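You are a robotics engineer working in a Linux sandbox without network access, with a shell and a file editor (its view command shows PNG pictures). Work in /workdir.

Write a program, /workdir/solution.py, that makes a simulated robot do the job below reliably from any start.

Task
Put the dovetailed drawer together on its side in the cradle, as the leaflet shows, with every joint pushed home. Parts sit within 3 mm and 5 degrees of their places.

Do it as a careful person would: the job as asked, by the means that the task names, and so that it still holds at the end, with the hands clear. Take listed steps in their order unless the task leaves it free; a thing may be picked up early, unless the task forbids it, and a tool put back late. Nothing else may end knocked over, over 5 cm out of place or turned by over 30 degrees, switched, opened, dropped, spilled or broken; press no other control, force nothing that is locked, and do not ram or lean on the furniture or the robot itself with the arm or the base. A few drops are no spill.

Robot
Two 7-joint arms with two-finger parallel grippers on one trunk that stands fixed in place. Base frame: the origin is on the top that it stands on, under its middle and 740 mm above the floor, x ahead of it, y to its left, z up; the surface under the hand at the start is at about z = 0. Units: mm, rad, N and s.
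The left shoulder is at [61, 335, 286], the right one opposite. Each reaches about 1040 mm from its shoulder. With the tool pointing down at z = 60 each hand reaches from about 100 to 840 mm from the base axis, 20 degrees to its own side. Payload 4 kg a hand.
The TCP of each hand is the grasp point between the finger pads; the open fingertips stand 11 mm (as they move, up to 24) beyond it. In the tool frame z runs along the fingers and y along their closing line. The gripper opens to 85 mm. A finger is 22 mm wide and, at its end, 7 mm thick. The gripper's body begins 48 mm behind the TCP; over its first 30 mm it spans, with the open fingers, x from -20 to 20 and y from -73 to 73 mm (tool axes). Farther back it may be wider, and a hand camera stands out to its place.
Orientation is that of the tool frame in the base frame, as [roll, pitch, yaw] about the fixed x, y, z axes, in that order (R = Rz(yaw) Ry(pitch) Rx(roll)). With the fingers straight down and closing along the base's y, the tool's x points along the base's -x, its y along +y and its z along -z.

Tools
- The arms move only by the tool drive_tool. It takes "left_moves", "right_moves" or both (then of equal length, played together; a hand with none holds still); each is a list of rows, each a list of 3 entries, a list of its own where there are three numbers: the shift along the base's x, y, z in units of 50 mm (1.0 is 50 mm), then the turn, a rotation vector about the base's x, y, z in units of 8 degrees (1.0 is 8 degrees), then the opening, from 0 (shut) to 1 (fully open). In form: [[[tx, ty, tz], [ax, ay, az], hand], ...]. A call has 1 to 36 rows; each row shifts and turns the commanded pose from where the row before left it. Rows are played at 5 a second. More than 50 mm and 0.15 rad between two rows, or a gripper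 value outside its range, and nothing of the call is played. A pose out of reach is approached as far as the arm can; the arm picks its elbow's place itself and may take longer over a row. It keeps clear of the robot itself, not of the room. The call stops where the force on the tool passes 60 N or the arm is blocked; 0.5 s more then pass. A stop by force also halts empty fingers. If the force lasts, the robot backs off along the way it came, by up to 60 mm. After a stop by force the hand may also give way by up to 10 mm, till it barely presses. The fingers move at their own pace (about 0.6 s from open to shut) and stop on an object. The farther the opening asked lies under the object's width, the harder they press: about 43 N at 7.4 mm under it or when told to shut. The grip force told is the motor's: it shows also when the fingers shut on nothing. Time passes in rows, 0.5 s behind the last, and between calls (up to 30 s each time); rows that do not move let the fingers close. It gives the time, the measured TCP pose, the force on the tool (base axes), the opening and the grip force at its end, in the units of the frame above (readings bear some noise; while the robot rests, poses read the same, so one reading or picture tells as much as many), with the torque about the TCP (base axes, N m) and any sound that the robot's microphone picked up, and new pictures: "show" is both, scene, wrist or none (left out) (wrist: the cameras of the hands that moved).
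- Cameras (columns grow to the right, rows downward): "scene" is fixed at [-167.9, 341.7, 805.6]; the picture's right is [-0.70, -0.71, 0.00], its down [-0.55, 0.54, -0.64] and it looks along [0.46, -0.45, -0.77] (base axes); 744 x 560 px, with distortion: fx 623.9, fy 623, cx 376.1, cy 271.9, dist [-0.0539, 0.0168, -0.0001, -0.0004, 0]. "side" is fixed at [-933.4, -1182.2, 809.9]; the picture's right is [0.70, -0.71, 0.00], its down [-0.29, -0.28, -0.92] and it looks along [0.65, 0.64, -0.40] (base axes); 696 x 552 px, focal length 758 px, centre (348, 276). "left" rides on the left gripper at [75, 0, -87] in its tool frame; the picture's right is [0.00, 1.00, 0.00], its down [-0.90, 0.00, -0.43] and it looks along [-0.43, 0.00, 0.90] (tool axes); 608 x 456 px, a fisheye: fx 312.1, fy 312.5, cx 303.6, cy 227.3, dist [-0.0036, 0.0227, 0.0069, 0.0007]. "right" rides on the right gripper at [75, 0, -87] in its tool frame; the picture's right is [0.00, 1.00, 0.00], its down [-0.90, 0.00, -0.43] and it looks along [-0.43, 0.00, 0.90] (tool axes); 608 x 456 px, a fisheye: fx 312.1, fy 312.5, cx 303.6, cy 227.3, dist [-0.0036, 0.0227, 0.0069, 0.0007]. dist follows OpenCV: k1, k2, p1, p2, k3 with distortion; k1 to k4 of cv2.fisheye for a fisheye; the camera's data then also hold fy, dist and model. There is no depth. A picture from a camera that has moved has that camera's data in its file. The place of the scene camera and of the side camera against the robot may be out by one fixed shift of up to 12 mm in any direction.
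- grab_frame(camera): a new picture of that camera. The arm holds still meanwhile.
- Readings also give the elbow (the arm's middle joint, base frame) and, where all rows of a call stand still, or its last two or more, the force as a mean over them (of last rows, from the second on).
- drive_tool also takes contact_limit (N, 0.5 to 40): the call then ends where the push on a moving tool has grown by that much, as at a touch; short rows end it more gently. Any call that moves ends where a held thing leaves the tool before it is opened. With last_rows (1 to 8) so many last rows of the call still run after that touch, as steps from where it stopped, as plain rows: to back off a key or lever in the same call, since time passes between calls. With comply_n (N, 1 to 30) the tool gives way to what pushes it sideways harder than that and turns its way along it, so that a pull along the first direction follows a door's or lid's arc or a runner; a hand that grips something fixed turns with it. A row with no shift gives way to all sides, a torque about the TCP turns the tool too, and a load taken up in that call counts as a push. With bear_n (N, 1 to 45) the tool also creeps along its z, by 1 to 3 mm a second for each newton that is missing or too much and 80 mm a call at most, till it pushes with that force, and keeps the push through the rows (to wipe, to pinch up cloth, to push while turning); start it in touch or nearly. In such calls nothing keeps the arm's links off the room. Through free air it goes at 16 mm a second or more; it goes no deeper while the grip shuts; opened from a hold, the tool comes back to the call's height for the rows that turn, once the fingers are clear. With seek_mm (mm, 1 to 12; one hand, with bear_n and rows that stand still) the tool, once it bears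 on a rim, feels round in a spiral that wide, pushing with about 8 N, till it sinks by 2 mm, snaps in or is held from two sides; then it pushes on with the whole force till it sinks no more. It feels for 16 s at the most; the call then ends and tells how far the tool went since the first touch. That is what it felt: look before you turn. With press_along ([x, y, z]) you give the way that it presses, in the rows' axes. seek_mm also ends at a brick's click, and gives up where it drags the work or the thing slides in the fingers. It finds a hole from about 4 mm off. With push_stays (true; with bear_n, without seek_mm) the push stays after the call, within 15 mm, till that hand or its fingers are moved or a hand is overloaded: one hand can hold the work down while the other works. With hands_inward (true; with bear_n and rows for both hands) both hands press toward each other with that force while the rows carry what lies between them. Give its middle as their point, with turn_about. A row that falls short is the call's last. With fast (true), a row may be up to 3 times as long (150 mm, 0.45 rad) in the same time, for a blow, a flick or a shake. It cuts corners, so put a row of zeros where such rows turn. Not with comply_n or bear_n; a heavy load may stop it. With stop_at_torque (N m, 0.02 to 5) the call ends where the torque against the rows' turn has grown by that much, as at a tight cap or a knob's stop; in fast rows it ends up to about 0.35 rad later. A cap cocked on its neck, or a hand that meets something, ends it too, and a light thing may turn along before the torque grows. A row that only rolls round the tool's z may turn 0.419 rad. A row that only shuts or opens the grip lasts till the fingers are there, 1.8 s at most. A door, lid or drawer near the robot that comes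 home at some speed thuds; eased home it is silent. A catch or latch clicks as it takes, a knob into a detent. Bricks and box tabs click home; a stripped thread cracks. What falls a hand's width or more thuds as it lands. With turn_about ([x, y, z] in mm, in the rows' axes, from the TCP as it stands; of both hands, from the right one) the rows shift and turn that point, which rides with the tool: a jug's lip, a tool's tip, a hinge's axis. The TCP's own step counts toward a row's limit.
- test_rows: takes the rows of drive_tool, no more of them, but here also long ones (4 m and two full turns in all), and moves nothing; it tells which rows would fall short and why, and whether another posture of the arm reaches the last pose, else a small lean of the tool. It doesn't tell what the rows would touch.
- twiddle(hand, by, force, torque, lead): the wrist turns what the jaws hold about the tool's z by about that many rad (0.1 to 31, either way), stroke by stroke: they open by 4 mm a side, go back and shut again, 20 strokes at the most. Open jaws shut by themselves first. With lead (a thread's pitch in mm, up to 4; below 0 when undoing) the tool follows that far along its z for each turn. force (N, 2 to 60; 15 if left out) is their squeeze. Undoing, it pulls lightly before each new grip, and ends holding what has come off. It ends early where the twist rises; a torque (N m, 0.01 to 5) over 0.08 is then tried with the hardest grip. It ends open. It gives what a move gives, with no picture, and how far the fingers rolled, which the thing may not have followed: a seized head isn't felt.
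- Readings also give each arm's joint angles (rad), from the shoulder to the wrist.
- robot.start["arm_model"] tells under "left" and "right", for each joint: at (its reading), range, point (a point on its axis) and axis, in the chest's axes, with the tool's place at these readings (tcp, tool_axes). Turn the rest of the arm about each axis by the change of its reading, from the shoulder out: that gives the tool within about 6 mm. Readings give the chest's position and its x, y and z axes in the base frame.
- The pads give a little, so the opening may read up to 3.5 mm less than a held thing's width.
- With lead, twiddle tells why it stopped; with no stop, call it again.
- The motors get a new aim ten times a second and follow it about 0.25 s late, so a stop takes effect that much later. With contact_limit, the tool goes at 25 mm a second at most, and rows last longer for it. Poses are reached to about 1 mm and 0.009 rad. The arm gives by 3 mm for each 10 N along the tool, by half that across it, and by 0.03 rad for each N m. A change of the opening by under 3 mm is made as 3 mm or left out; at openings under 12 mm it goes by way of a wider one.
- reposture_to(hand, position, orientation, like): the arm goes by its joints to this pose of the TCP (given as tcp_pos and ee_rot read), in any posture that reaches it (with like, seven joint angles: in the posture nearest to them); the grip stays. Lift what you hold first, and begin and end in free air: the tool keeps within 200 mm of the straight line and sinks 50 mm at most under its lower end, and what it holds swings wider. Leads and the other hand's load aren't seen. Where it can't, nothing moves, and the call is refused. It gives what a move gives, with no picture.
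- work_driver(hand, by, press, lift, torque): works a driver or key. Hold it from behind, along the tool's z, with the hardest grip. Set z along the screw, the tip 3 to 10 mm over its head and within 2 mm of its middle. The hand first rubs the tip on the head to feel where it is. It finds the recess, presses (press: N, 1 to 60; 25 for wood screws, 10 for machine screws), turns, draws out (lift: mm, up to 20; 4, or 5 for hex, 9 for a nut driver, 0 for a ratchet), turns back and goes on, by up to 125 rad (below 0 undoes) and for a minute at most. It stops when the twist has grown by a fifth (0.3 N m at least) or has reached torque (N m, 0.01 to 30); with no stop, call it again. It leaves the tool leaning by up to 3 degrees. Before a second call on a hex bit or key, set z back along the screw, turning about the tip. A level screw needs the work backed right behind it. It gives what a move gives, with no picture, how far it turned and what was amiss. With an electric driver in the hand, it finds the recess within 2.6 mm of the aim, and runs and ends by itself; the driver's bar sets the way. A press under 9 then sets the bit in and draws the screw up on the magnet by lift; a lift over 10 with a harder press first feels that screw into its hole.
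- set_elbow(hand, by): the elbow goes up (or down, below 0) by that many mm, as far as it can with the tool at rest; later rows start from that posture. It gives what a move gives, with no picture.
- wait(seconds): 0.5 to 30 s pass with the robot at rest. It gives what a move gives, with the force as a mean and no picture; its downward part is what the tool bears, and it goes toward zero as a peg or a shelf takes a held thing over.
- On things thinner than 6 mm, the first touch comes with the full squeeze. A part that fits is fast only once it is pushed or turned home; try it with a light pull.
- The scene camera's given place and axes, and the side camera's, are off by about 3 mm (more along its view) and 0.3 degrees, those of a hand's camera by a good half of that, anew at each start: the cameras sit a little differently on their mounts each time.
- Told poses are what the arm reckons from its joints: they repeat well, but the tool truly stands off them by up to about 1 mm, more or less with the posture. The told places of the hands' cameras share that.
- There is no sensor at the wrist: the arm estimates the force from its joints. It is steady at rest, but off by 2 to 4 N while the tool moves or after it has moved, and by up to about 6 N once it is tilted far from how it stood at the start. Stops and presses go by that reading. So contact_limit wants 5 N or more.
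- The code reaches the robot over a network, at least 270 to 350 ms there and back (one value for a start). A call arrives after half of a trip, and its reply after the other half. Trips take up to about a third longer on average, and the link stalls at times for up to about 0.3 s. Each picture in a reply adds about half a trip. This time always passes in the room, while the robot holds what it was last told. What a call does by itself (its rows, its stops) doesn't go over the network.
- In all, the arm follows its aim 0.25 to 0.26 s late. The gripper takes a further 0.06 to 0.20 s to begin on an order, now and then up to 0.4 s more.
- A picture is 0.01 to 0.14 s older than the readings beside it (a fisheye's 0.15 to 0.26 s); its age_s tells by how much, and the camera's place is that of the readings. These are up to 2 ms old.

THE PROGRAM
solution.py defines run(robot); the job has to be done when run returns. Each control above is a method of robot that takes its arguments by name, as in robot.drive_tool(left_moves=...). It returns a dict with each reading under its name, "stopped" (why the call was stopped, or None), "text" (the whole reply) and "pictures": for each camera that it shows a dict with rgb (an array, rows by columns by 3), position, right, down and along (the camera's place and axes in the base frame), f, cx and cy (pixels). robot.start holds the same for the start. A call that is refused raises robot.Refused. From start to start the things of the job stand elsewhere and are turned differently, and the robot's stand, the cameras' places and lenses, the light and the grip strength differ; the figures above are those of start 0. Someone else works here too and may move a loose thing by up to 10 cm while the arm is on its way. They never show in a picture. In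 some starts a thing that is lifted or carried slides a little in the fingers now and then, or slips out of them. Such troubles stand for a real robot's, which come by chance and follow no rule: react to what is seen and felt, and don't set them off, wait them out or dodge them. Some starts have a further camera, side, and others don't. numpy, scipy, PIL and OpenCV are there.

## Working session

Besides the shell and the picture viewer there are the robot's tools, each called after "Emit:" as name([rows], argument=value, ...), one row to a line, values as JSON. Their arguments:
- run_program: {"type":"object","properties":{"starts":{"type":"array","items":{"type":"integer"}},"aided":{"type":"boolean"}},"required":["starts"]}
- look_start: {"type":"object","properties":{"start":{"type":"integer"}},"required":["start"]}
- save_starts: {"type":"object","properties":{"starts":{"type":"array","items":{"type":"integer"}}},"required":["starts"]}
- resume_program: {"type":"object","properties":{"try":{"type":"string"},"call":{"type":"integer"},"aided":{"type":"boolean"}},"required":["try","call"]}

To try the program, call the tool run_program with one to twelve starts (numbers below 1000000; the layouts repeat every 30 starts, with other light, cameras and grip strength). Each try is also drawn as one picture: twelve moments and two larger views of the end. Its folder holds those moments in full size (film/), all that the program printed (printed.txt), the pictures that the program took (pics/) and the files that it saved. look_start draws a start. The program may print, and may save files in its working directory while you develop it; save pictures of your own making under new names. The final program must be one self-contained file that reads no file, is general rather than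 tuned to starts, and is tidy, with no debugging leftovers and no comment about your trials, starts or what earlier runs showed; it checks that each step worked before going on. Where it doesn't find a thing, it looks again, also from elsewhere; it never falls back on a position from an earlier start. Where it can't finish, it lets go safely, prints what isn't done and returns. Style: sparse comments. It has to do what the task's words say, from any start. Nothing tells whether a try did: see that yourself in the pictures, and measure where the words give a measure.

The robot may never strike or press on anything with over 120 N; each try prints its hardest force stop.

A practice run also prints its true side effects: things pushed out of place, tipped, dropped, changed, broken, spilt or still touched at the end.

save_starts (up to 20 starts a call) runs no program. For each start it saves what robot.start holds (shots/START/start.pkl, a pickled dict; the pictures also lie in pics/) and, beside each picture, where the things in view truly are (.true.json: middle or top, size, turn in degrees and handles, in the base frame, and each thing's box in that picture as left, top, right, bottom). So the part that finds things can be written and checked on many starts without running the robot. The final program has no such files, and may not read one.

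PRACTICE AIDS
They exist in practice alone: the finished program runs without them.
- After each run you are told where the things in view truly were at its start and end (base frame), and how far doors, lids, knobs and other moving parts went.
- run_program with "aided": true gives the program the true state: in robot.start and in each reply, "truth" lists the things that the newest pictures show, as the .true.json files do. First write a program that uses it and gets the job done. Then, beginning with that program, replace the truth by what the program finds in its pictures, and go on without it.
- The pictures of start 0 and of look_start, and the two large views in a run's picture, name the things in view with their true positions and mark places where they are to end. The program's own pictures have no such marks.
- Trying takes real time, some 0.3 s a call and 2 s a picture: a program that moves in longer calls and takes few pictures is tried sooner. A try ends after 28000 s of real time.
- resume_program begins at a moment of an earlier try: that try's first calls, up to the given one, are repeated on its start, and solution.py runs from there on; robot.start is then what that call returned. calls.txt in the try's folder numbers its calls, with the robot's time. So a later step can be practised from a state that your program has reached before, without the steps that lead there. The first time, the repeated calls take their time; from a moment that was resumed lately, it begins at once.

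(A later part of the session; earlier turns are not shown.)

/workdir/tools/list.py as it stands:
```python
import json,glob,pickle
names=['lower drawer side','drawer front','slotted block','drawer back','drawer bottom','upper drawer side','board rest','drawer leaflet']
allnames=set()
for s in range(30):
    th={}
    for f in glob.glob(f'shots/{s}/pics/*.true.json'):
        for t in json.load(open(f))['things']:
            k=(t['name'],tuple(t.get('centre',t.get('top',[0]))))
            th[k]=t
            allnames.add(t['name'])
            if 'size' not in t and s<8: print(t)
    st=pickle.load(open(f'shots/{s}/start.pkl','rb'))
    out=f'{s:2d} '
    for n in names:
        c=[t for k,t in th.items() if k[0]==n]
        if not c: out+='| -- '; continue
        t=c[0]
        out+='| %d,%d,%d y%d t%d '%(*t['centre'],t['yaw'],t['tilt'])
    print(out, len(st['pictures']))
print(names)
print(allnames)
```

```bash
cd /workdir; cat src/e_find.py; cat tools/x_common.py tools/x2.py tools/t6.py tools/logs.py tools/dbg.py tools/load.py
```

```text
# ---------------------------------------------------------------- finding things

# Colours against the grey top, as rows of log brightness, log red/green and log green/blue.
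COLOURS = {
    "grey": [(-3.0, 0.02, 0.0), (-0.3, 0.0, -0.01), (0.15, -0.01, -0.02)],
    "white": [(0.3, -0.04, -0.07), (0.6, -0.05, -0.1)],
    "maple": [(-1.1, 0.21, 0.35), (-0.4, 0.15, 0.3), (0.0, 0.1, 0.23), (0.3, 0.03, 0.12), (0.5, 0.0, 0.04)],
    "beech": [(-1.7, 0.36, 0.5), (-0.8, 0.3, 0.42), (-0.3, 0.23, 0.3), (0.0, 0.17, 0.21), (0.25, 0.12, 0.14)],
    "walnut": [(-2.2, 0.45, 0.36), (-1.1, 0.31, 0.22), (-0.6, 0.22, 0.13), (-0.25, 0.15, 0.04)],
    "cherry": [(-1.7, 0.59, 0.44), (-1.0, 0.55, 0.41), (-0.4, 0.41, 0.28), (0.15, 0.24, 0.15)],
}
WOOD = ("maple", "beech", "walnut", "cherry")
REACH = np.array([(40, -640), (560, 440)], float)
HALF_TURNS = [pose(R=np.diag(d)) for d in ((1, 1, 1), (1, -1, -1), (-1, 1, -1), (-1, -1, 1))]
ATTITUDES = np.array([np.eye(3), turn(90 * DEG * X), turn(90 * DEG * Y)])


def outline_mask(view, solid, T):
    """Half-size mask of where a solid at T (camera frame) stands in the picture."""
    mask = np.zeros(view.size[::-1] // 2, np.uint8)
    for corners, hull in zip(solid.pieces, solid.hulls):
        P = apply(T, np.vstack([corners, corners[hull.simplices].mean(1)]))
        if P[:, 2].min() > 5:
            cv2.fillConvexPoly(mask, cv2.convexHull(np.round(view.project(P) / 2).astype(np.int32)), 1)
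    return cv2.dilate(mask, np.ones((3, 3), np.uint8)) > 0


def colour_shares(view):
    """Half-size maps of how likely each pixel is of each colour; all zero where the hand hides the view."""
    if view.shares is None:
        logs = np.log(cv2.resize(view.rgb, None, fx=0.5, fy=0.5, interpolation=cv2.INTER_AREA) + 3)
        colour = np.dstack([logs[..., 1], logs[..., 0] - logs[..., 1], logs[..., 1] - logs[..., 2]])
        uv = np.dstack(np.meshgrid(*[2 * np.arange(n) + 0.5 for n in view.size // 2]))
        seen = view.shows(uv, 0) & ~outline_mask(view, *view.hand)
        camera = inv(view.from_base)
        rays = view.rays(uv) @ camera[:3, :3].T
        ground = camera[:2, 3] - rays[..., :2] * camera[2, 3] / np.minimum(rays[..., 2:], -0.01)
        on_top = seen & ((ground > REACH[0]) & (ground < REACH[1] - 100)).all(-1)
        pixels = colour[on_top if on_top.sum() > 3000 else seen]
        top = np.array([5.0, 0.04, 0.1])
        for width in (0.14, 0.1, 0.06, 0.06):
            apart = np.linalg.norm((pixels - top) * (0.15, 1, 0.7), axis=1)
            top = np.median(pixels[apart <= max(width, np.quantile(apart, 0.05))], axis=0)
        light, red, yellow = np.moveaxis(colour - top, 2, 0)
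        likely = {}
        for name, rows in COLOURS.items():
            at, reds, yellows = np.array(rows).T
            wide = (1 if name in WOOD else 0.7) * (1 + 0.5 * np.maximum(0, -light))
            far = (((red - np.interp(light, at, reds)) / 0.035) ** 2 + ((yellow - np.interp(light, at, yellows)) / 0.055) ** 2) \
                / wide ** 2 + ((light - np.clip(light, at[0], at[-1])) / 0.15) ** 2
            likely[name] = (1 + far / 8) ** -5
        total = sum(likely.values()) + 1e-9
        view.shares = {name: (seen * p / total).astype(np.float32) for name, p in likely.items()}
    return view.shares


def skin(centre, half, step):
    """Points on a box's faces, with normals as long as the area that each stands for."""
    points, normals = [], []
    counts = np.ceil(2 * np.asarray(half) / step).astype(int)
    for axis, sign in itertools.product(range(3), (1, -1)):
        lines = [h * ((2 * np.arange(n) + 1) / n - 1) for h, n in zip(half, counts)]
        lines[axis] = [sign * half[axis]]
        P = box(*lines)
        points.append(P + centre)
        normals.append(np.tile(sign * np.eye(3)[axis] * 4 * np.prod(half) / half[axis] / len(P), (len(P), 1)))
    return np.vstack(points), np.vstack(normals)


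class Thing:
    """paint lists boxes (centre, half sizes, colours) that make up its coarse look; alike are
    the half turns that leave it unchanged, unlike those that only its details tell apart."""

    def __init__(self, name, shape, paint, alike=(0,), unlike=(0,), home=None):
        self.name, self.shape, self.paint, self.home = name, shape, paint, home
        self.alike, self.unlike = [HALF_TURNS[i] for i in alike], [HALF_TURNS[i] for i in unlike]
        self.half = np.array(paint[0][1], float)
        self.bounds = np.vstack([box(*np.c_[np.subtract(c, h), np.add(c, h)]) for c, h, _ in paint])
        self.body = Solid([shape.corners])
        self.pose = None


class Search:
    """Looks for the poses at which a thing's coarse look covers the most pixels of its colour."""

    def __init__(self, thing, views, known):
        self.thing, self.views, self.rng = thing, views, np.random.default_rng(0)
        self.maps = []
        for view in views:
            shares = colour_shares(view)
            taken = np.zeros(shares["grey"].shape, bool)
            for other in known:
                taken |= outline_mask(view, other.body, view.from_base @ other.pose)
            maps = []
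            for _, _, colours in thing.paint:
                worth = sum((1 if c in colours else -1 if c == "grey" else -0.3) * p for c, p in shares.items())
                maps.append(np.pad(np.where(taken, 0.15 * worth, worth), 1))
            self.maps.append(maps)

    def worth(self, k, patch, P):
        uv = np.clip((self.views[k].project(P) + 0.5) / 2 + 1, 0, self.views[k].size // 2 + 1).astype(int)
        return self.maps[k][patch][uv[..., 1], uv[..., 0]]

    def score(self, p, R, step):
        total = np.zeros(len(p))
        for patch, (centre, half, _) in enumerate(self.thing.paint):
            points, normals = (a.astype(np.float32) for a in skin(centre, half, step))
            for k, view in enumerate(self.views):
                at = apply(view.from_base, p).astype(np.float32)
                near = np.flatnonzero(view.shows(view.project(at), -30))
                turned = (view.from_base[:3, :3] @ R[near]).astype(np.float32).transpose(0, 2, 1)
                P = points @ turned + at[near, None]
                area = np.maximum(0, -((normals @ turned) * P).sum(2)) / np.linalg.norm(at[near], axis=1)[:, None] ** 3
                total[near] += (area * self.worth(k, patch, P)).sum(1) * view.focal.prod()
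        return total

    def settle(self, p, R):
        low = (R[:, 2] @ self.thing.bounds.T).min(1)
        p[:, 2] = np.clip(p[:, 2], -low, -low + (40 if self.thing.home is not None else 0))
        return p, R

    def scatter(self, area, count, attitudes):
        R = attitudes[self.rng.integers(len(attitudes), size=10 * count)]
        p, R = self.settle(np.c_[self.rng.uniform(*area, (len(R), 2)), np.zeros(len(R))], R)
        promise = sum(self.worth(k, 0, apply(view.from_base, p)) for k, view in enumerate(self.views))
        best = np.argsort(-promise)[:count // 5].repeat(5)
        return p[best], Rotation.from_rotvec(np.outer(self.rng.uniform(0, 2 * np.pi, len(best)), Z)).as_matrix() @ R[best]

    def distinct(self, p, R, scores, count, gap):
        ends = np.hstack([p, (np.abs(R) * self.thing.half).reshape(-1, 9)])
        chosen, left = [], np.argsort(-scores)
        while len(left) and len(chosen) < count:
            chosen.append(left[0])
            left = left[np.linalg.norm(ends[left] - ends[left[0]], axis=1) > gap]
        return p[chosen], R[chosen], scores[chosen]

    def best(self, area=REACH, count=3):
        loose = self.thing.home is not None
        size = self.thing.half.max()
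        p, R = self.scatter(area, 6000, ATTITUDES if loose else ATTITUDES[:1])
        scores = self.score(p, R, size / 2)
        for keep, spread, step in ((40, 12, size / 3), (14, 6, size / 5), (8, 2.5, size / 9), (count + 2, 1.2, size / 12)):
            p, R, _ = self.distinct(p, R, scores, keep, 22)
            scores = self.score(p, R, step)
            for _ in range(7):
                noise = self.rng.normal(size=(len(p) * 12, 6)) * self.rng.choice([0, 0.5, 1.3], (len(p) * 12, 6)) * spread
                turns = Rotation.from_rotvec(noise[:, 3:] * (loose, loose, 1) / 50).as_matrix()
                q, Q = self.settle(p.repeat(12, 0) + noise[:, :3], turns @ R.repeat(12, 0))
                tried = self.score(q, Q, step).reshape(-1, 12)
                better = np.flatnonzero(tried.max(1) > scores)
                pick = 12 * better + tried.argmax(1)[better]
                p[better], R[better], scores[better] = q[pick], Q[pick], tried.max(1)[better]
        p, R, scores = self.distinct(p, R, scores, count, 22)
        return [(pose(a, b), s) for a, b, s in zip(p, R, scores) if s > max(0, 0.45 * scores[0])]


def refine(thing, T, views, known, shift=5.0, tilt=0.08, reaches=(5, 3.5, 2.5, 1.8, 1.2, 1.0)):
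    """Fits a thing's edges near the pose T; returns the pose and the fit."""
    def placed(x):
        return pose(T[:3, 3] + x[:3], turn(x[3:6]) @ T[:3, :3])

    def layout(x):
        at, slack = placed(x), np.r_[0, 0, x[6:]].reshape(-1, 2)
        return [(view, thing.shape, pose([*off, 0]) @ view.from_base @ at, hidden)
                for view, hidden, off in zip(views, blockers, slack)]

    blockers = [[view.hand] + [(k.body, view.from_base @ k.pose) for k in known] for view in views]
    spread = np.r_[np.broadcast_to(shift, 3), np.broadcast_to(tilt, 3), [0.8] * (2 * len(views) - 2)]
    fit = Fit(layout, spread, reaches)
    return placed(fit.x), fit


def best_views(T, views, count):
    def cost(view):
        P = apply(view.from_base, T[:3, 3])
        uv = view.project(P)
        hidden = not view.shows(uv, 15) or view.hand[0].entry(inv(view.hand[1])[:3, 3], apply(inv(view.hand[1]), P[None]))[0] < 1
        return np.linalg.norm(P) + 1000 * hidden
    return sorted(views, key=cost)[:count]


def locate(thing, views, known, area=REACH):
    """The likeliest pose of a thing in these pictures and the fit there."""
    found = []
    for T, score in Search(thing, views, known).best(area):
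        near = best_views(T, views, 4)
        loose = thing.home is not None
        options = [refine(thing, T @ flip, near, known, (5, 5, 5 if loose else 1), (0.1, 0.1, 0.1) if loose else (0.003, 0.003, 0.1))
                   for flip in thing.unlike]
        T, fit = max(options, key=lambda option: option[1].evidence)
        found.append((fit.quality * score ** 0.5, T, fit, score, [round(o[1].evidence) for o in options]))
    return sorted(found, key=lambda f: -f[0])


def make_things():
    board = (HALF_WIDTH, BOARD / 2, INNER_HEIGHT / 2 + 8)
    side = (HALF_WIDTH, HALF_LENGTH - 2, BOARD / 2)
    middle, every = BOARD / 2 + INNER_HEIGHT / 2, (0, 1, 2, 3)
    o = (0, 0, 0)
    things = [
        Thing("cradle", CRADLE, [((0, 0, -7), (45.5, 127, 8), WOOD), ((0, 0, 5), (27, 85, 1), ["maple"])], unlike=(0, 3)),
        Thing("slotted block", BLOCK, [(o, (100, 37.5, 15), ["beech"])]),
        Thing("bottom", PANEL, [(o, (2, 85, 51), ["maple", "beech"])], alike=every, home=pose([19, 0, middle])),
        Thing("panel block", PANEL_BLOCK, [(o, (27.5, 60, 15), ["beech"])]),
        Thing("first divider", DIVIDER, [(o, (22, 4, 52), ["cherry"])], alike=every, home=pose([-5.8, -HOUSING, middle])),
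        Thing("second divider", DIVIDER, [(o, (22, 4, 52), ["cherry"])], alike=every, home=pose([-5.8, HOUSING, middle])),
        Thing("upper side", UPPER, [(o, side, ["maple"])], unlike=every, home=pose([0, 0, 2 * middle])),
        Thing("back", BACK, [(o, board, ["maple"])], unlike=every, home=pose([0, BOARD / 2 - HALF_LENGTH, middle])),
        Thing("front", FRONT, [(o, board, ["walnut"])], unlike=every, home=pose([0, HALF_LENGTH - BOARD / 2, middle])),
        Thing("board rest", REST, [((0, 0, -3.5), (60, 6, 3.5), ["beech"])] + [((x, 0, 0), (6, 34, 7), ["beech"]) for x in (-66, 66)])]
    return {thing.name: thing for thing in things}

import pickle
np.set_printoptions(precision=2,suppress=True,linewidth=200)
LOG=[]
def keep(tag,view,**k):
    d=dict(view.__dict__); d['rgb']=view.rgb.astype(np.uint8); d['hand']=None
    LOG.append((tag,d,k)); pickle.dump(LOG,open('log.pkl','wb'))
def truth(reply,name):
    t=reply['truth']; t=t['things'] if isinstance(t,dict) else t
    return [x for x in t if x['name']==name]
def tw(T): return twist_of(T)*[1,1,1,1e3,1e3,1e3]
def refine(view,shape,T,spread,blockers=(),reaches=(8,6,4,3,2,1.5,1,1)):
    lay=lambda x:[(view,shape,view.from_base@T@twist(x),[view.hand]+[(s,view.from_base@S) for s,S in blockers])]
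    f=Fit(lay,spread,reaches); return T@twist(f.x),f
def both(view,shape,hold,side,hs,ss=[1,1,1,.004,.004,.004],reaches=(5,3.5,2.5,1.8,1.2,1,1)):
    def lay(x):
        A=inv(view.mount)@hold@twist(x[:6]); B=view.from_base@side@twist(x[6:])
        return [(view,shape,A,[view.hand]),(view,SIDE,B,[view.hand,(shape,A),(RAILS,B)])]
    f=Fit(lay,list(hs)+list(ss),reaches); return hold@twist(f.x[:6]),side@twist(f.x[6:]),f
RAILS=Solid(cradle_pieces())
def rep(h,tag): print(tag,'p',h.tool[:3,3],'f',h.force,'t',h.reply[h.name+'_wrist_torque'],'w',h.width,h.squeeze,'|',h.reply['stopped'],'|',[l for l in h.reply['text'].split('\n') if not l.startswith(('left_','right_','time_s','chest'))])
def run(robot):
    L,R=Hand(robot,'left'),Hand(robot,'right')
    tr=[]
    for h in (L,R):
        v=h.view(); h.calibrate(v); v=h.view(); keep('start',v,hand=h.name,width=h.width,truth=robot.start['truth'])
    for h in (L,R):
        h.move(pose([h.aim[0,3],h.aim[1,3],max(340,h.aim[2,3])],h.aim[:3,:3]))
    L.play(L.route([pose([300,450,360],DOWN)])[0])
    for h,spots,park in ((R,[(410,-360),(410,-110),(230,-130),(230,-430)],(300,-520,360)),(L,[(410,300),(410,80),(230,60),(230,250)],(300,450,360))):
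        for x,y in spots:
            for yaw in (0,-.4,.4,-.8,.8):
                r=h.route([pose([x,y,330],turn(yaw*Z)@DOWN)])
                if r: break
            st=h.play(r[0]+[r[0][-1]]*2,show='wrist')
            keep('survey',h.view(),hand=h.name,width=h.width,truth=h.reply['truth'])
        r=h.route([pose(park,DOWN)])
        if r: h.play(r[0])
from logs import *
names={'cradle':'lower drawer side','slotted block':'slotted block','bottom':'drawer bottom','panel block':'panel block','first divider':'divider','second divider':'divider','upper side':'upper drawer side','back':'drawer back','front':'drawer front','board rest':'board rest'}
for r in sorted(glob.glob('runs/'+(sys.argv[1] if len(sys.argv)>1 else '01[01]_*'))):
    log=load_log(r.split('/')[-1]); views=[v for t,v,k in log if t=='survey']; th=things(log); known=[]
    print(r)
    for n,t in make_things().items():
        t0=time.time(); f=locate(t,views,known)
        if not f: print('  ',n,'NOT FOUND'); continue
        t.pose=f[0][1]; known.append(t)
        c=apply(t.pose,[0,9.5*(n=='front'),0]); e=min((np.array(x['centre'])-c for x in th if x['name']==names[n]),key=np.linalg.norm)
        print('   %-14s'%n,'%s'%('BAD' if np.linalg.norm(e)>3.5 else ' '),e.round(0),'up',t.pose[2,:3].round(2),'yaw %.0f'%(heading(t.pose[:3,0])/DEG),[('%.2f'%a[2].quality,int(a[3]),a[4]) for a in f[:2]],'%.1fs'%(time.time()-t0))
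from load import *
def load_log(run):
    out=[]
    for tag,d,k in pickle.load(open(glob.glob(f'/workdir/runs/{run}/log.pkl')[0],'rb')):
        v=View.__new__(View); v.__dict__.update(d); v.rgb=v.rgb.astype(np.float32); v.shares=None
        v.hand=(Solid(hand_pieces(k.get('width',85))),inv(v.mount)); out.append((tag,v,k))
    return out
def things(log):
    d={}
    for _,_,k in log:
        for t in k.get('truth') or []: d[(t['name'],tuple(t.get('centre',[0])))]=t
    return list(d.values())
if __name__=='__main__':
    ims=[]
    for r in sys.argv[1:]:
        ims+=[cv2.resize(v.rgb.astype(np.uint8),None,fx=.78,fy=.78,interpolation=cv2.INTER_AREA) for t,v,k in load_log(r) if t!='start']
    sheet(ims,'tmp/a.png',1920)
import numpy as np, cv2
from PIL import Image
def overlay(S,fit,layout,scale=3,crop=True,gamma=0.8,views=None):
    placed=layout(fit.x); out={}
    for (view,shape,T,_),m,h in zip(placed,fit.matches,fit.hits):
        if id(view) not in out:
            out[id(view)]=[cv2.resize((255*(view.rgb/255)**gamma).astype(np.uint8),None,fx=scale,fy=scale,interpolation=cv2.INTER_CUBIC),[]]
        im,pts=out[id(view)]
        uv=view.project(S.apply(T,shape.points[m[0]])); pts.append(uv)
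        for p,hh in zip(uv,h):
            cv2.circle(im,tuple(int(round(c*16)) for c in (p+0.5)*scale-0.5),int(16*max(1,scale/3)),(0,160,255) if hh>0.5 else (255,0,0),-1,cv2.LINE_AA,4)
    ims=[]
    for im,pts in out.values():
        P=np.vstack(pts)
        if crop and len(P):
            a=np.maximum(0,(P.min(0)-12)*scale).astype(int); b=((P.max(0)+12)*scale).astype(int); im=im[a[1]:b[1],a[0]:b[0]]
        ims.append(im)
    return ims
def sheet(ims,out,width=1800):
    x=y=h=0; pos=[]
    for i in ims:
        if x+i.shape[1]>width and x: x=0;y+=h+4;h=0
        pos.append((x,y)); x+=i.shape[1]+4; h=max(h,i.shape[0])
    W=Image.new('RGB',(max(p[0]+i.shape[1] for p,i in zip(pos,ims)),y+h))
    for p,i in zip(pos,ims): W.paste(Image.fromarray(i),p)
    W.save(out)
def edge_table(S,fits,shape,minn=8):
    "mean offset (mm, along the direction in which the edge can be seen to move) per edge"
    rows={}
    for fit,layout in fits:
        errs=np.split(fit.errors,np.cumsum([len(m[0]) for m in fit.matches])[:-1])
        for (view,sh,T,_),m,e in zip(layout(fit.x),fit.matches,errs):
            if sh is not shape: continue
            P=sh.points[m[0]]; uv=view.project(S.apply(T,P))
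            G=np.array([((view.project(S.apply(T,P+0.01*a))-uv)*m[2]).sum(1)/0.01 for a in np.eye(3)]).T
            cr=S.crowded(uv,m[2])
            for k,g,ee,w,c in zip(m[0],G,e,m[4],cr):
                if w>0.3 and abs(ee)<2.5 and not c: rows.setdefault(sh.line[k],[]).append((*g,-ee))
    for l,r in sorted(rows.items()):
        r=np.array(r)
        if len(r)<minn: continue
        P=shape.points[shape.line==l]; t=shape.along[shape.line==l][0]
        ax=[a for a in range(3) if abs(t[a])<0.5]; a=max(ax,key=lambda a:np.abs(r[:,a]).mean())
        d=r[:,3]/np.where(np.abs(r[:,a])>0.3,r[:,a],np.nan)
        print(l,'mid',np.round(P.mean(0),1),'dir','xyz'[np.argmax(np.abs(t))],'n',len(r),'d'+'xyz'[a],'%.2f +- %.2f'%(np.nanmedian(d),np.nanstd(d)))
import sys,pickle,time,glob,json; sys.path[:0]=['/workdir/tools','/workdir/tmp']
open('/workdir/tmp/S.py','w').write(''.join(open(f).read() for f in sorted(glob.glob('/workdir/src/*.py'))))
import S; from S import *; from dbg import *
np.set_printoptions(precision=2,suppress=True,linewidth=200)
```

```bash
cd /workdir; python tools/list.py; cat tools/x1.py; ls shots | head -40; python - <<'E'
import json,glob
f=sorted(glob.glob('shots/0/pics/*.true.json'))
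print(f)
d=json.load(open(f[0]))
d=d['things'] if isinstance(d,dict) else d
for t in d: print(t)
E
```

```text
 0 | 220,-80,15 y-90 t0 | 370,121,60 y49 t0 | 166,142,15 y3 t0 | 241,146,68 y3 t0 | 256,-271,60 y20 t3 | 172,-435,6 y102 t0 | 270,-375,7 y-90 t0 | 533,-220,133 y-97 t0  4
 1 | 320,70,15 y-90 t0 | 184,120,60 y-105 t0 | 384,231,15 y-7 t0 | 458,223,68 y-7 t0 | 307,-101,60 y15 t3 | 218,-283,15 y-113 t8 | 290,-229,7 y-116 t0 | 577,-86,133 y-89 t0  4
 2 | 320,20,15 y-90 t0 | 139,143,60 y-131 t0 | 354,275,15 y9 t0 | 428,287,68 y9 t0 | 252,-154,60 y9 t3 | 290,-347,10 y93 t3 | 301,-292,7 y-124 t0 | 604,-215,133 y-92 t0  4
 3 | 270,-130,15 y-90 t0 | 381,-50,60 y-161 t0 | 345,126,15 y-15 t0 | 418,106,68 y-15 t0 | 304,-286,60 y7 t2 | 322,-446,19 y-146 t4 | 277,-451,7 y-55 t0 | 574,-258,133 y-90 t0  4
 4 | 320,-80,15 y-90 t0 | 178,190,60 y-143 t0 | 366,112,15 y-12 t0 | 439,97,68 y-12 t0 | 408,-249,60 y13 t3 | 281,-467,6 y171 t0 | -- | 630,-275,133 y-90 t0  4
{'name': 'brown carton front top flap', 'centre': [779.0, 290.0, 2.0], 'handles': [[754.0, 290.0, 2.0]], 'moves': 'turns', 'axis': [0.0, 1.0, 0.0], 'pivot': [812.0, 290.0, 2.0], 'now': 0.0, 'shut_open': [90.0, 0.0]}
{'name': 'brown carton back top flap', 'centre': [779.0, 420.0, 10.0], 'handles': [[754.0, 420.0, 10.0]], 'moves': 'turns', 'axis': [0.0, -1.0, 0.0], 'pivot': [812.0, 420.0, 10.0], 'now': 0.0, 'shut_open': [90.0, 0.0], 'box': [55, 318, 69, 335]}
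{'name': 'brown carton left top flap', 'centre': [783.0, 260.0, 8.0], 'handles': [[758.0, 260.0, 8.0]], 'moves': 'turns', 'axis': [0.0, -1.0, -0.03], 'pivot': [816.0, 260.0, 8.0], 'now': 0.0, 'shut_open': [90.0, 0.0]}
{'name': 'brown carton right top flap', 'centre': [783.0, 450.0, 4.0], 'handles': [[758.0, 450.0, 4.0]], 'moves': 'turns', 'axis': [0.0, 1.0, 0.03], 'pivot': [816.0, 450.0, 4.0], 'now': -0.0, 'shut_open': [90.0, 0.0]}
{'name': 'brown carton front top flap', 'centre': [779.0, 290.0, 2.0], 'handles': [[754.0, 290.0, 2.0]], 'moves': 'turns', 'axis': [0.0, 1.0, 0.0], 'pivot': [812.0, 290.0, 2.0], 'now': 0.0, 'shut_open': [90.0, 0.0], 'box': [-10, 279, 9, 300]}
{'name': 'brown carton back top flap', 'centre': [779.0, 420.0, 10.0], 'handles': [[754.0, 420.0, 10.0]], 'moves': 'turns', 'axis': [0.0, -1.0, 0.0], 'pivot': [812.0, 420.0, 10.0], 'now': 0.0, 'shut_open': [90.0, 0.0]}
{'name': 'brown carton left top flap', 'centre': [783.0, 260.0, 8.0], 'handles': [[758.0, 260.0, 8.0]], 'moves': 'turns', 'axis': [0.0, -1.0, -0.03], 'pivot': [816.0, 260.0, 8.0], 'now': 0.0, 'shut_open': [90.0, 0.0], 'box': [-10, 269, 5, 294]}
{'name': 'brown carton right top flap', 'centre': [783.0, 450.0, 4.0], 'handles': [[758.0, 450.0, 4.0]], 'moves': 'turns', 'axis': [0.0, 1.0, 0.03], 'pivot': [816.0, 450.0, 4.0], 'now': -0.0, 'shut_open': [90.0, 0.0]}
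{'name': 'brown carton front top flap', 'centre': [779.0, 290.0, 2.0], 'handles': [[754.0, 290.0, 2.0]], 'moves': 'turns', 'axis': [0.0, 1.0, 0.0], 'pivot': [812.0, 290.0, 2.0], 'now': 0.0, 'shut_open': [90.0, 0.0]}
{'name': 'brown carton back top flap', 'centre': [779.0, 420.0, 10.0], 'handles': [[754.0, 420.0, 10.0]], 'moves': 'turns', 'axis': [0.0, -1.0, 0.0], 'pivot': [812.0, 420.0, 10.0], 'now': 0.0, 'shut_open': [90.0, 0.0], 'box': [553, 311, 592, 339]}
{'name': 'brown carton left top flap', 'centre': [783.0, 260.0, 8.0], 'handles': [[758.0, 260.0, 8.0]], 'moves': 'turns', 'axis': [0.0, -1.0, -0.03], 'pivot': [816.0, 260.0, 8.0], 'now': 0.0, 'shut_open': [90.0, 0.0]}
{'name': 'brown carton right top flap', 'centre': [783.0, 450.0, 4.0], 'handles': [[758.0, 450.0, 4.0]], 'moves': 'turns', 'axis': [0.0, 1.0, 0.03], 'pivot': [816.0, 450.0, 4.0], 'now': -0.0, 'shut_open': [90.0, 0.0], 'box': [555, 310, 590, 318]}
{'name': 'brown carton front top flap', 'centre': [779.0, 290.0, 2.0], 'handles': [[754.0, 290.0, 2.0]], 'moves': 'turns', 'axis': [0.0, 1.0, 0.0], 'pivot': [812.0, 290.0, 2.0], 'now': 0.0, 'shut_open': [90.0, 0.0], 'box': [200, 292, 335, 332]}
{'name': 'brown carton back top flap', 'centre': [779.0, 420.0, 10.0], 'handles': [[754.0, 420.0, 10.0]], 'moves': 'turns', 'axis': [0.0, -1.0, 0.0], 'pivot': [812.0, 420.0, 10.0], 'now': 0.0, 'shut_open': [90.0, 0.0], 'box': [294, 296, 413, 336]}
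{'name': 'brown carton left top flap', 'centre': [783.0, 260.0, 8.0], 'handles': [[758.0, 260.0, 8.0]], 'moves': 'turns', 'axis': [0.0, -1.0, -0.03], 'pivot': [816.0, 260.0, 8.0], 'now': 0.0, 'shut_open': [90.0, 0.0], 'box': [201, 296, 290, 337]}
{'name': 'brown carton right top flap', 'centre': [783.0, 450.0, 4.0], 'handles': [[758.0, 450.0, 4.0]], 'moves': 'turns', 'axis': [0.0, 1.0, 0.03], 'pivot': [816.0, 450.0, 4.0], 'now': -0.0, 'shut_open': [90.0, 0.0], 'box': [339, 295, 404, 300]}
 5 | -- | 326,-24,60 y-123 t0 | -- | 356,266,68 y-10 t0 | 222,-159,60 y30 t3 | 303,-353,15 y-128 t6 | 270,-275,7 y-90 t0 | 528,-106,133 y-89 t0  4
 6 | 320,20,15 y-90 t0 | 432,89,60 y151 t0 | 346,211,15 y-7 t0 | 421,202,68 y-7 t0 | 382,-170,60 y-27 t3 | 273,-389,6 y136 t0 | 370,-275,7 y-90 t0 | 620,-118,133 y-98 t0  4
 7 | 320,20,15 y-90 t0 | 125,86,60 y159 t0 | 384,209,15 y-26 t0 | 452,177,68 y-26 t0 | 354,-156,60 y34 t3 | 369,-412,6 y-41 t0 | 370,-275,7 y-90 t0 | 638,-161,133 y-89 t0  4
 8 | 270,20,15 y-90 t0 | 421,204,60 y112 t0 | -- | 280,246,68 y23 t0 | 296,-161,60 y-26 t3 | 247,-374,6 y179 t0 | -- | 574,-132,133 y-86 t0  4
 9 | 270,-30,15 y-90 t0 | 414,63,60 y31 t0 | 321,209,15 y4 t0 | 395,214,68 y4 t0 | 337,-227,60 y-13 t3 | 326,-429,13 y-38 t5 | 299,-376,7 y-83 t0 | 573,-193,133 y-90 t0  4
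10 | 270,-80,15 y-90 t0 | 427,-160,60 y-168 t0 | 304,96,15 y9 t0 | 378,108,68 y9 t0 | 365,-261,60 y21 t3 | 230,-449,6 y141 t0 | 320,-375,7 y-90 t0 | 576,-234,133 y-90 t0  4
11 | -- | 348,79,60 y-157 t0 | 317,196,15 y-6 t0 | 392,188,68 y-6 t0 | 325,-196,60 y14 t3 | 329,-329,20 y-177 t0 | 357,-346,7 y-86 t0 | 580,-170,133 y-101 t0  4
12 | 220,-80,15 y-90 t0 | 75,134,60 y-105 t0 | 305,144,15 y8 t0 | 379,154,68 y8 t0 | 164,-248,60 y3 t3 | 193,-487,6 y178 t0 | 270,-375,7 y-90 t0 | 507,-199,133 y-87 t0  4
13 | 320,-80,15 y-90 t0 | 474,-68,15 y-72 t90 | 306,113,15 y25 t0 | 374,145,68 y25 t0 | 282,-236,60 y-6 t3 | 390,-462,9 y-82 t2 | 370,-375,7 y-90 t0 | 612,-293,133 y-84 t0  4
14 | -- | 409,-189,60 y162 t0 | 294,64,15 y17 t0 | 366,86,68 y17 t0 | 211,-303,60 y-30 t3 | 212,-530,6 y-61 t0 | 320,-425,7 y-90 t0 | 571,-259,133 y-86 t0  4
15 | 320,-30,15 y-90 t0 | 179,-68,15 y-88 t90 | 282,178,15 y-30 t0 | 347,141,68 y-30 t0 | 321,-186,60 y6 t3 | 404,-409,14 y-123 t18 | 329,-344,7 y-106 t0 | 633,-171,133 y-88 t0  4
16 | 270,-30,15 y-90 t0 | 119,47,60 y-106 t0 | 249,216,15 y-22 t0 | 319,188,68 y-22 t0 | 227,-204,60 y-12 t3 | 273,-422,16 y51 t6 | -- | 580,-138,133 y-88 t0  4
17 | 270,70,15 y-90 t0 | 419,142,60 y14 t0 | 328,322,15 y11 t0 | 402,336,68 y11 t0 | 361,-115,60 y38 t3 | 295,-324,6 y-156 t0 | 320,-225,7 y-90 t0 | 572,-74,133 y-92 t0  4
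18 | 320,20,15 y-90 t0 | 430,-68,60 y169 t0 | 344,197,15 y-5 t0 | 419,191,68 y-5 t0 | 384,-175,60 y15 t3 | 286,-330,17 y49 t7 | 370,-275,7 y-90 t0 | 614,-142,133 y-87 t0  4
19 | 320,-80,15 y-90 t0 | 477,26,60 y79 t0 | 406,162,15 y-21 t0 | 476,134,68 y-21 t0 | 239,-260,60 y13 t3 | 274,-451,15 y77 t10 | 370,-375,7 y-90 t0 | 596,-235,133 y-89 t0  4
20 | 270,20,15 y-90 t0 | 438,145,60 y-93 t0 | 240,266,15 y14 t0 | 313,284,68 y14 t0 | 354,-171,60 y-4 t3 | 389,-10,6 y-116 t0 | 320,-275,7 y-90 t0 | 579,-153,133 y-93 t0  4
21 | 270,-30,15 y-90 t0 | 154,141,60 y161 t0 | 320,157,15 y4 t0 | 395,162,68 y4 t0 | 255,-184,60 y-4 t3 | 398,-17,6 y-68 t0 | 320,-325,7 y-90 t0 | 589,-150,133 y-90 t0  4
22 | -- | 99,17,60 y-82 t0 | 279,178,15 y13 t0 | 352,195,68 y13 t0 | 283,-294,60 y-1 t3 | 138,-471,6 y173 t0 | 270,-375,7 y-90 t0 | 514,-292,133 y-84 t0  4
23 | 320,20,15 y-90 t0 | 476,79,60 y86 t0 | 312,214,15 y-4 t0 | 386,209,68 y-4 t0 | 318,-186,60 y8 t3 | 324,-322,20 y5 t0 | 324,-322,7 y-85 t0 | 627,-169,133 y-90 t0  4
24 | 320,-30,15 y-90 t0 | 226,173,28 y-138 t90 | 347,215,15 y-5 t0 | 422,209,68 y-5 t0 | 401,-194,60 y19 t3 | 434,-375,18 y47 t13 | 370,-325,7 y-90 t0 | 637,-141,133 y-90 t0  4
25 | 270,-30,15 y-90 t0 | 409,-21,60 y-4 t0 | 269,219,15 y-18 t0 | 340,195,68 y-18 t0 | 327,-196,60 y24 t3 | 321,-365,14 y127 t6 | 320,-325,7 y-90 t0 | 587,-135,133 y-89 t0  4
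26 | 270,20,15 y-90 t0 | 439,87,60 y9 t0 | 268,213,15 y17 t0 | 339,235,68 y17 t0 | 250,-175,60 y5 t3 | 367,-324,17 y-174 t24 | 318,-283,7 y-86 t0 | 589,-100,133 y-90 t0  4
27 | 270,-30,15 y-90 t0 | 437,-4,60 y-59 t0 | 246,188,15 y-28 t0 | 313,154,68 y-28 t0 | 271,-212,60 y-11 t3 | 262,-334,20 y-177 t0 | 320,-325,7 y-90 t0 | 590,-188,133 y-91 t0  4
28 | 320,20,15 y-90 t0 | 146,-24,60 y-41 t0 | 325,225,15 y11 t0 | 399,239,68 y11 t0 | 306,-164,60 y-11 t3 | 203,-368,15 y51 t20 | 240,-298,7 y-68 t0 | 609,-110,133 y-101 t0  4
29 | 320,20,15 y-90 t0 | 454,10,60 y-32 t0 | 375,221,15 y13 t0 | 448,237,68 y13 t0 | 392,-164,60 y-7 t3 | 429,-397,16 y85 t6 | 393,-307,7 y-110 t0 | 638,-102,133 y-94 t0  4
['lower drawer side', 'drawer front', 'slotted block', 'drawer back', 'drawer bottom', 'upper drawer side', 'board rest', 'drawer leaflet']
{'oak doorstop', 'brown carton front top flap', 'brown carton back top flap', 'upper drawer side', 'brown carton left top flap', 'brown carton right top flap', 'panel block', 'ten-sided frame', 'slotted block', 'drawer bottom', 'drawer leaflet', 'drawer back', 'lower drawer side', 'divider', 'knob pack', 'carton leaflet', 'slim diamond', 'board rest', 'drawer front'}
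def run(robot):
    L,R=Hand(robot,'left'),Hand(robot,'right')
    for h in (L,R): h.calibrate(h.view())
    R.move(pose([330,-480,330],DOWN))
    side=pose([220,-80,15]); c=np.array([370,121,60.])+9.5*np.array([np.cos(49*DEG),np.sin(49*DEG),0]); front=pose(c,turn(139*DEG*Z))
    Rg=turn((139-180)*DEG*Z)@DOWN
    L.move(pose(c+[0,0,110],turn(0*Z)@DOWN),rest=2,show='wrist'); v=L.view()
    front,f=refine(v,FRONT,front,[3,3,1,.003,.003,.05]); print(tw(front),f.quality); keep('front',v)
    G=pose(front[:3,3]+[0,0,42],turn(heading(-front[:3,0])*Z)@DOWN)
    L.move(shifted(G,[0,0,60])); L.move(G,contact_limit=8); L.grip(0); rep(L,'grip')
    hold=inv(L.tool)@front; print('hold',tw(hold))
    hold=pose([hold[0,3],0,hold[2,3]],np.round(hold[:3,:3]))
    L.move(shifted(G,[0,0,130]))
    goal=lambda: side@pose([0,89,54])@inv(hold)
    L.play(L.route([shifted(goal(),[0,0,130])])[0]); rep(L,'over')
    for h in (60,18,16):
        L.move(shifted(goal(),[0,0,h]),rest=2,show='wrist'); v=L.view(); keep('hover',v,hold=hold,side=side)
        hold,side,f=both(v,FRONT,hold,side,[2,.3,2,.003,.02,.003]); print(h,'hold',tw(hold),'side',tw(side),f.quality,np.sqrt(np.diag(f.covariance)))
    for dx,dy in [(0,0.5),(0.7,.5),(1.4,.5),(-.7,.5),(-1.4,.5),(0,-1),(0,2)]:
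        L.move(shifted(goal(),[dx,dy,14]),rest=2)
        print('--- off',tw(inv(side@pose([0,89,54]))@L.tool@hold))
        L.move(shifted(goal(),[dx,dy,-3]),pace=2,contact_limit=12); rep(L,'down'); print('   now',tw(inv(side@pose([0,89,54]))@L.tool@hold))
        L.play([L.aim]*5,bear_n=20); rep(L,'bear'); print('   now',tw(inv(side@pose([0,89,54]))@L.tool@hold))
        L.move(shifted(L.aim,[0,0,20]),pace=4,show='wrist',rest=2); rep(L,'up')
        v=L.view(); keep('hover',v,hold=hold,side=side)
        hold,side,f=both(v,FRONT,hold,side,[2,.3,2,.003,.02,.003]); print('hold',tw(hold),'side',tw(side),f.quality)
0
1
10
11
12
13
14
15
16
17
18
19
2
20
21
22
23
24
25
26
27
28
29
3
4
5
6
7
8
9
['shots/0/pics/000_left.true.json', 'shots/0/pics/000_right.true.json', 'shots/0/pics/000_scene.true.json', 'shots/0/pics/000_side.true.json']
{'name': 'drawer front', 'centre': [370.0, 121.0, 60.0], 'size': [31.0, 56.0, 119.0], 'yaw': 49.0, 'tilt': 0, 'foot_top_z': [0.0, 119.0], 'box': [279, 75, 326, 124]}
{'name': 'drawer back', 'centre': [241.0, 146.0, 68.0], 'size': [12.0, 56.0, 119.0], 'yaw': 3.0, 'tilt': 0, 'foot_top_z': [8.0, 127.0], 'box': [290, -41, 354, 2]}
{'name': 'drawer bottom', 'centre': [256.0, -271.0, 60.0], 'size': [173.0, 4.0, 104.0], 'yaw': 20.0, 'tilt': 3, 'foot_top_z': [8.0, 112.0], 'box': [-49, -53, 108, 128]}
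{'name': 'divider', 'centre': [141.0, 141.0, 60.0], 'size': [8.0, 44.0, 104.0], 'yaw': 3.0, 'tilt': 0, 'foot_top_z': [8.0, 112.0], 'box': [291, -116, 340, -73]}
{'name': 'divider', 'centre': [191.0, 143.0, 60.0], 'size': [8.0, 44.0, 104.0], 'yaw': 3.0, 'tilt': 0, 'foot_top_z': [8.0, 112.0], 'box': [294, -76, 343, -36]}
{'name': 'upper drawer side', 'centre': [172.0, -435.0, 6.0], 'size': [190.0, 56.0, 12.0], 'yaw': 102.0, 'tilt': 0, 'foot_top_z': [0.0, 12.0], 'box': [-47, -23, 31, 66]}
{'name': 'drawer leaflet', 'centre': [533.0, -220.0, 133.0], 'size': [420.0, 193.0, 265.0], 'yaw': -97.0, 'tilt': 0, 'foot_top_z': [0.0, 265.0], 'box': [-65, 123, 221, 379]}
{'name': 'carton leaflet', 'centre': [531.0, 255.0, 133.0], 'size': [420.0, 193.0, 265.0], 'yaw': 90.0, 'tilt': 0, 'foot_top_z': [0.0, 265.0], 'box': [180, 142, 633, 271]}
{'name': 'panel block', 'centre': [256.0, -273.0, 15.0], 'size': [55.0, 120.0, 30.0], 'yaw': -70.0, 'tilt': 0, 'foot_top_z': [0.0, 30.0], 'box': [10, -12, 99, 97]}
{'name': 'board rest', 'centre': [270.0, -375.0, 7.0], 'size': [68.0, 144.0, 14.0], 'yaw': -90.0, 'tilt': 0, 'foot_top_z': [0.0, 14.0], 'box': [-27, 10, 56, 124]}
{'name': 'slim diamond', 'centre': [370.0, 275.0, 10.0], 'size': [30.0, 93.0, 20.0], 'yaw': -83.0, 'tilt': 0, 'foot_top_z': [0.0, 20.0], 'box': [394, 62, 425, 131]}
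{'name': 'lower drawer side', 'centre': [220.0, -80.0, 15.0], 'size': [190.0, 56.0, 12.0], 'yaw': -90.0, 'tilt': 0, 'foot_top_z': [9.0, 21.0], 'box': [80, -34, 223, 35]}
{'name': 'slim diamond', 'centre': [370.0, 370.0, 10.0], 'size': [30.0, 93.0, 20.0], 'yaw': -99.0, 'tilt': 0, 'foot_top_z': [0.0, 20.0], 'box': [451, 69, 488, 138]}
{'name': 'slim diamond', 'centre': [275.0, 322.0, 10.0], 'size': [30.0, 93.0, 20.0], 'yaw': -86.0, 'tilt': 0, 'foot_top_z': [0.0, 20.0], 'box': [424, -3, 463, 70]}
{'name': 'slotted block', 'centre': [166.0, 142.0, 15.0], 'size': [200.0, 75.0, 30.0], 'yaw': 3.0, 'tilt': 0, 'foot_top_z': [0.0, 30.0], 'box': [271, -125, 353, 20]}
{'name': 'slim diamond', 'centre': [180.0, 275.0, 10.0], 'size': [30.0, 93.0, 20.0], 'yaw': -96.0, 'tilt': 0, 'foot_top_z': [0.0, 20.0], 'box': [393, -70, 434, 1]}
```

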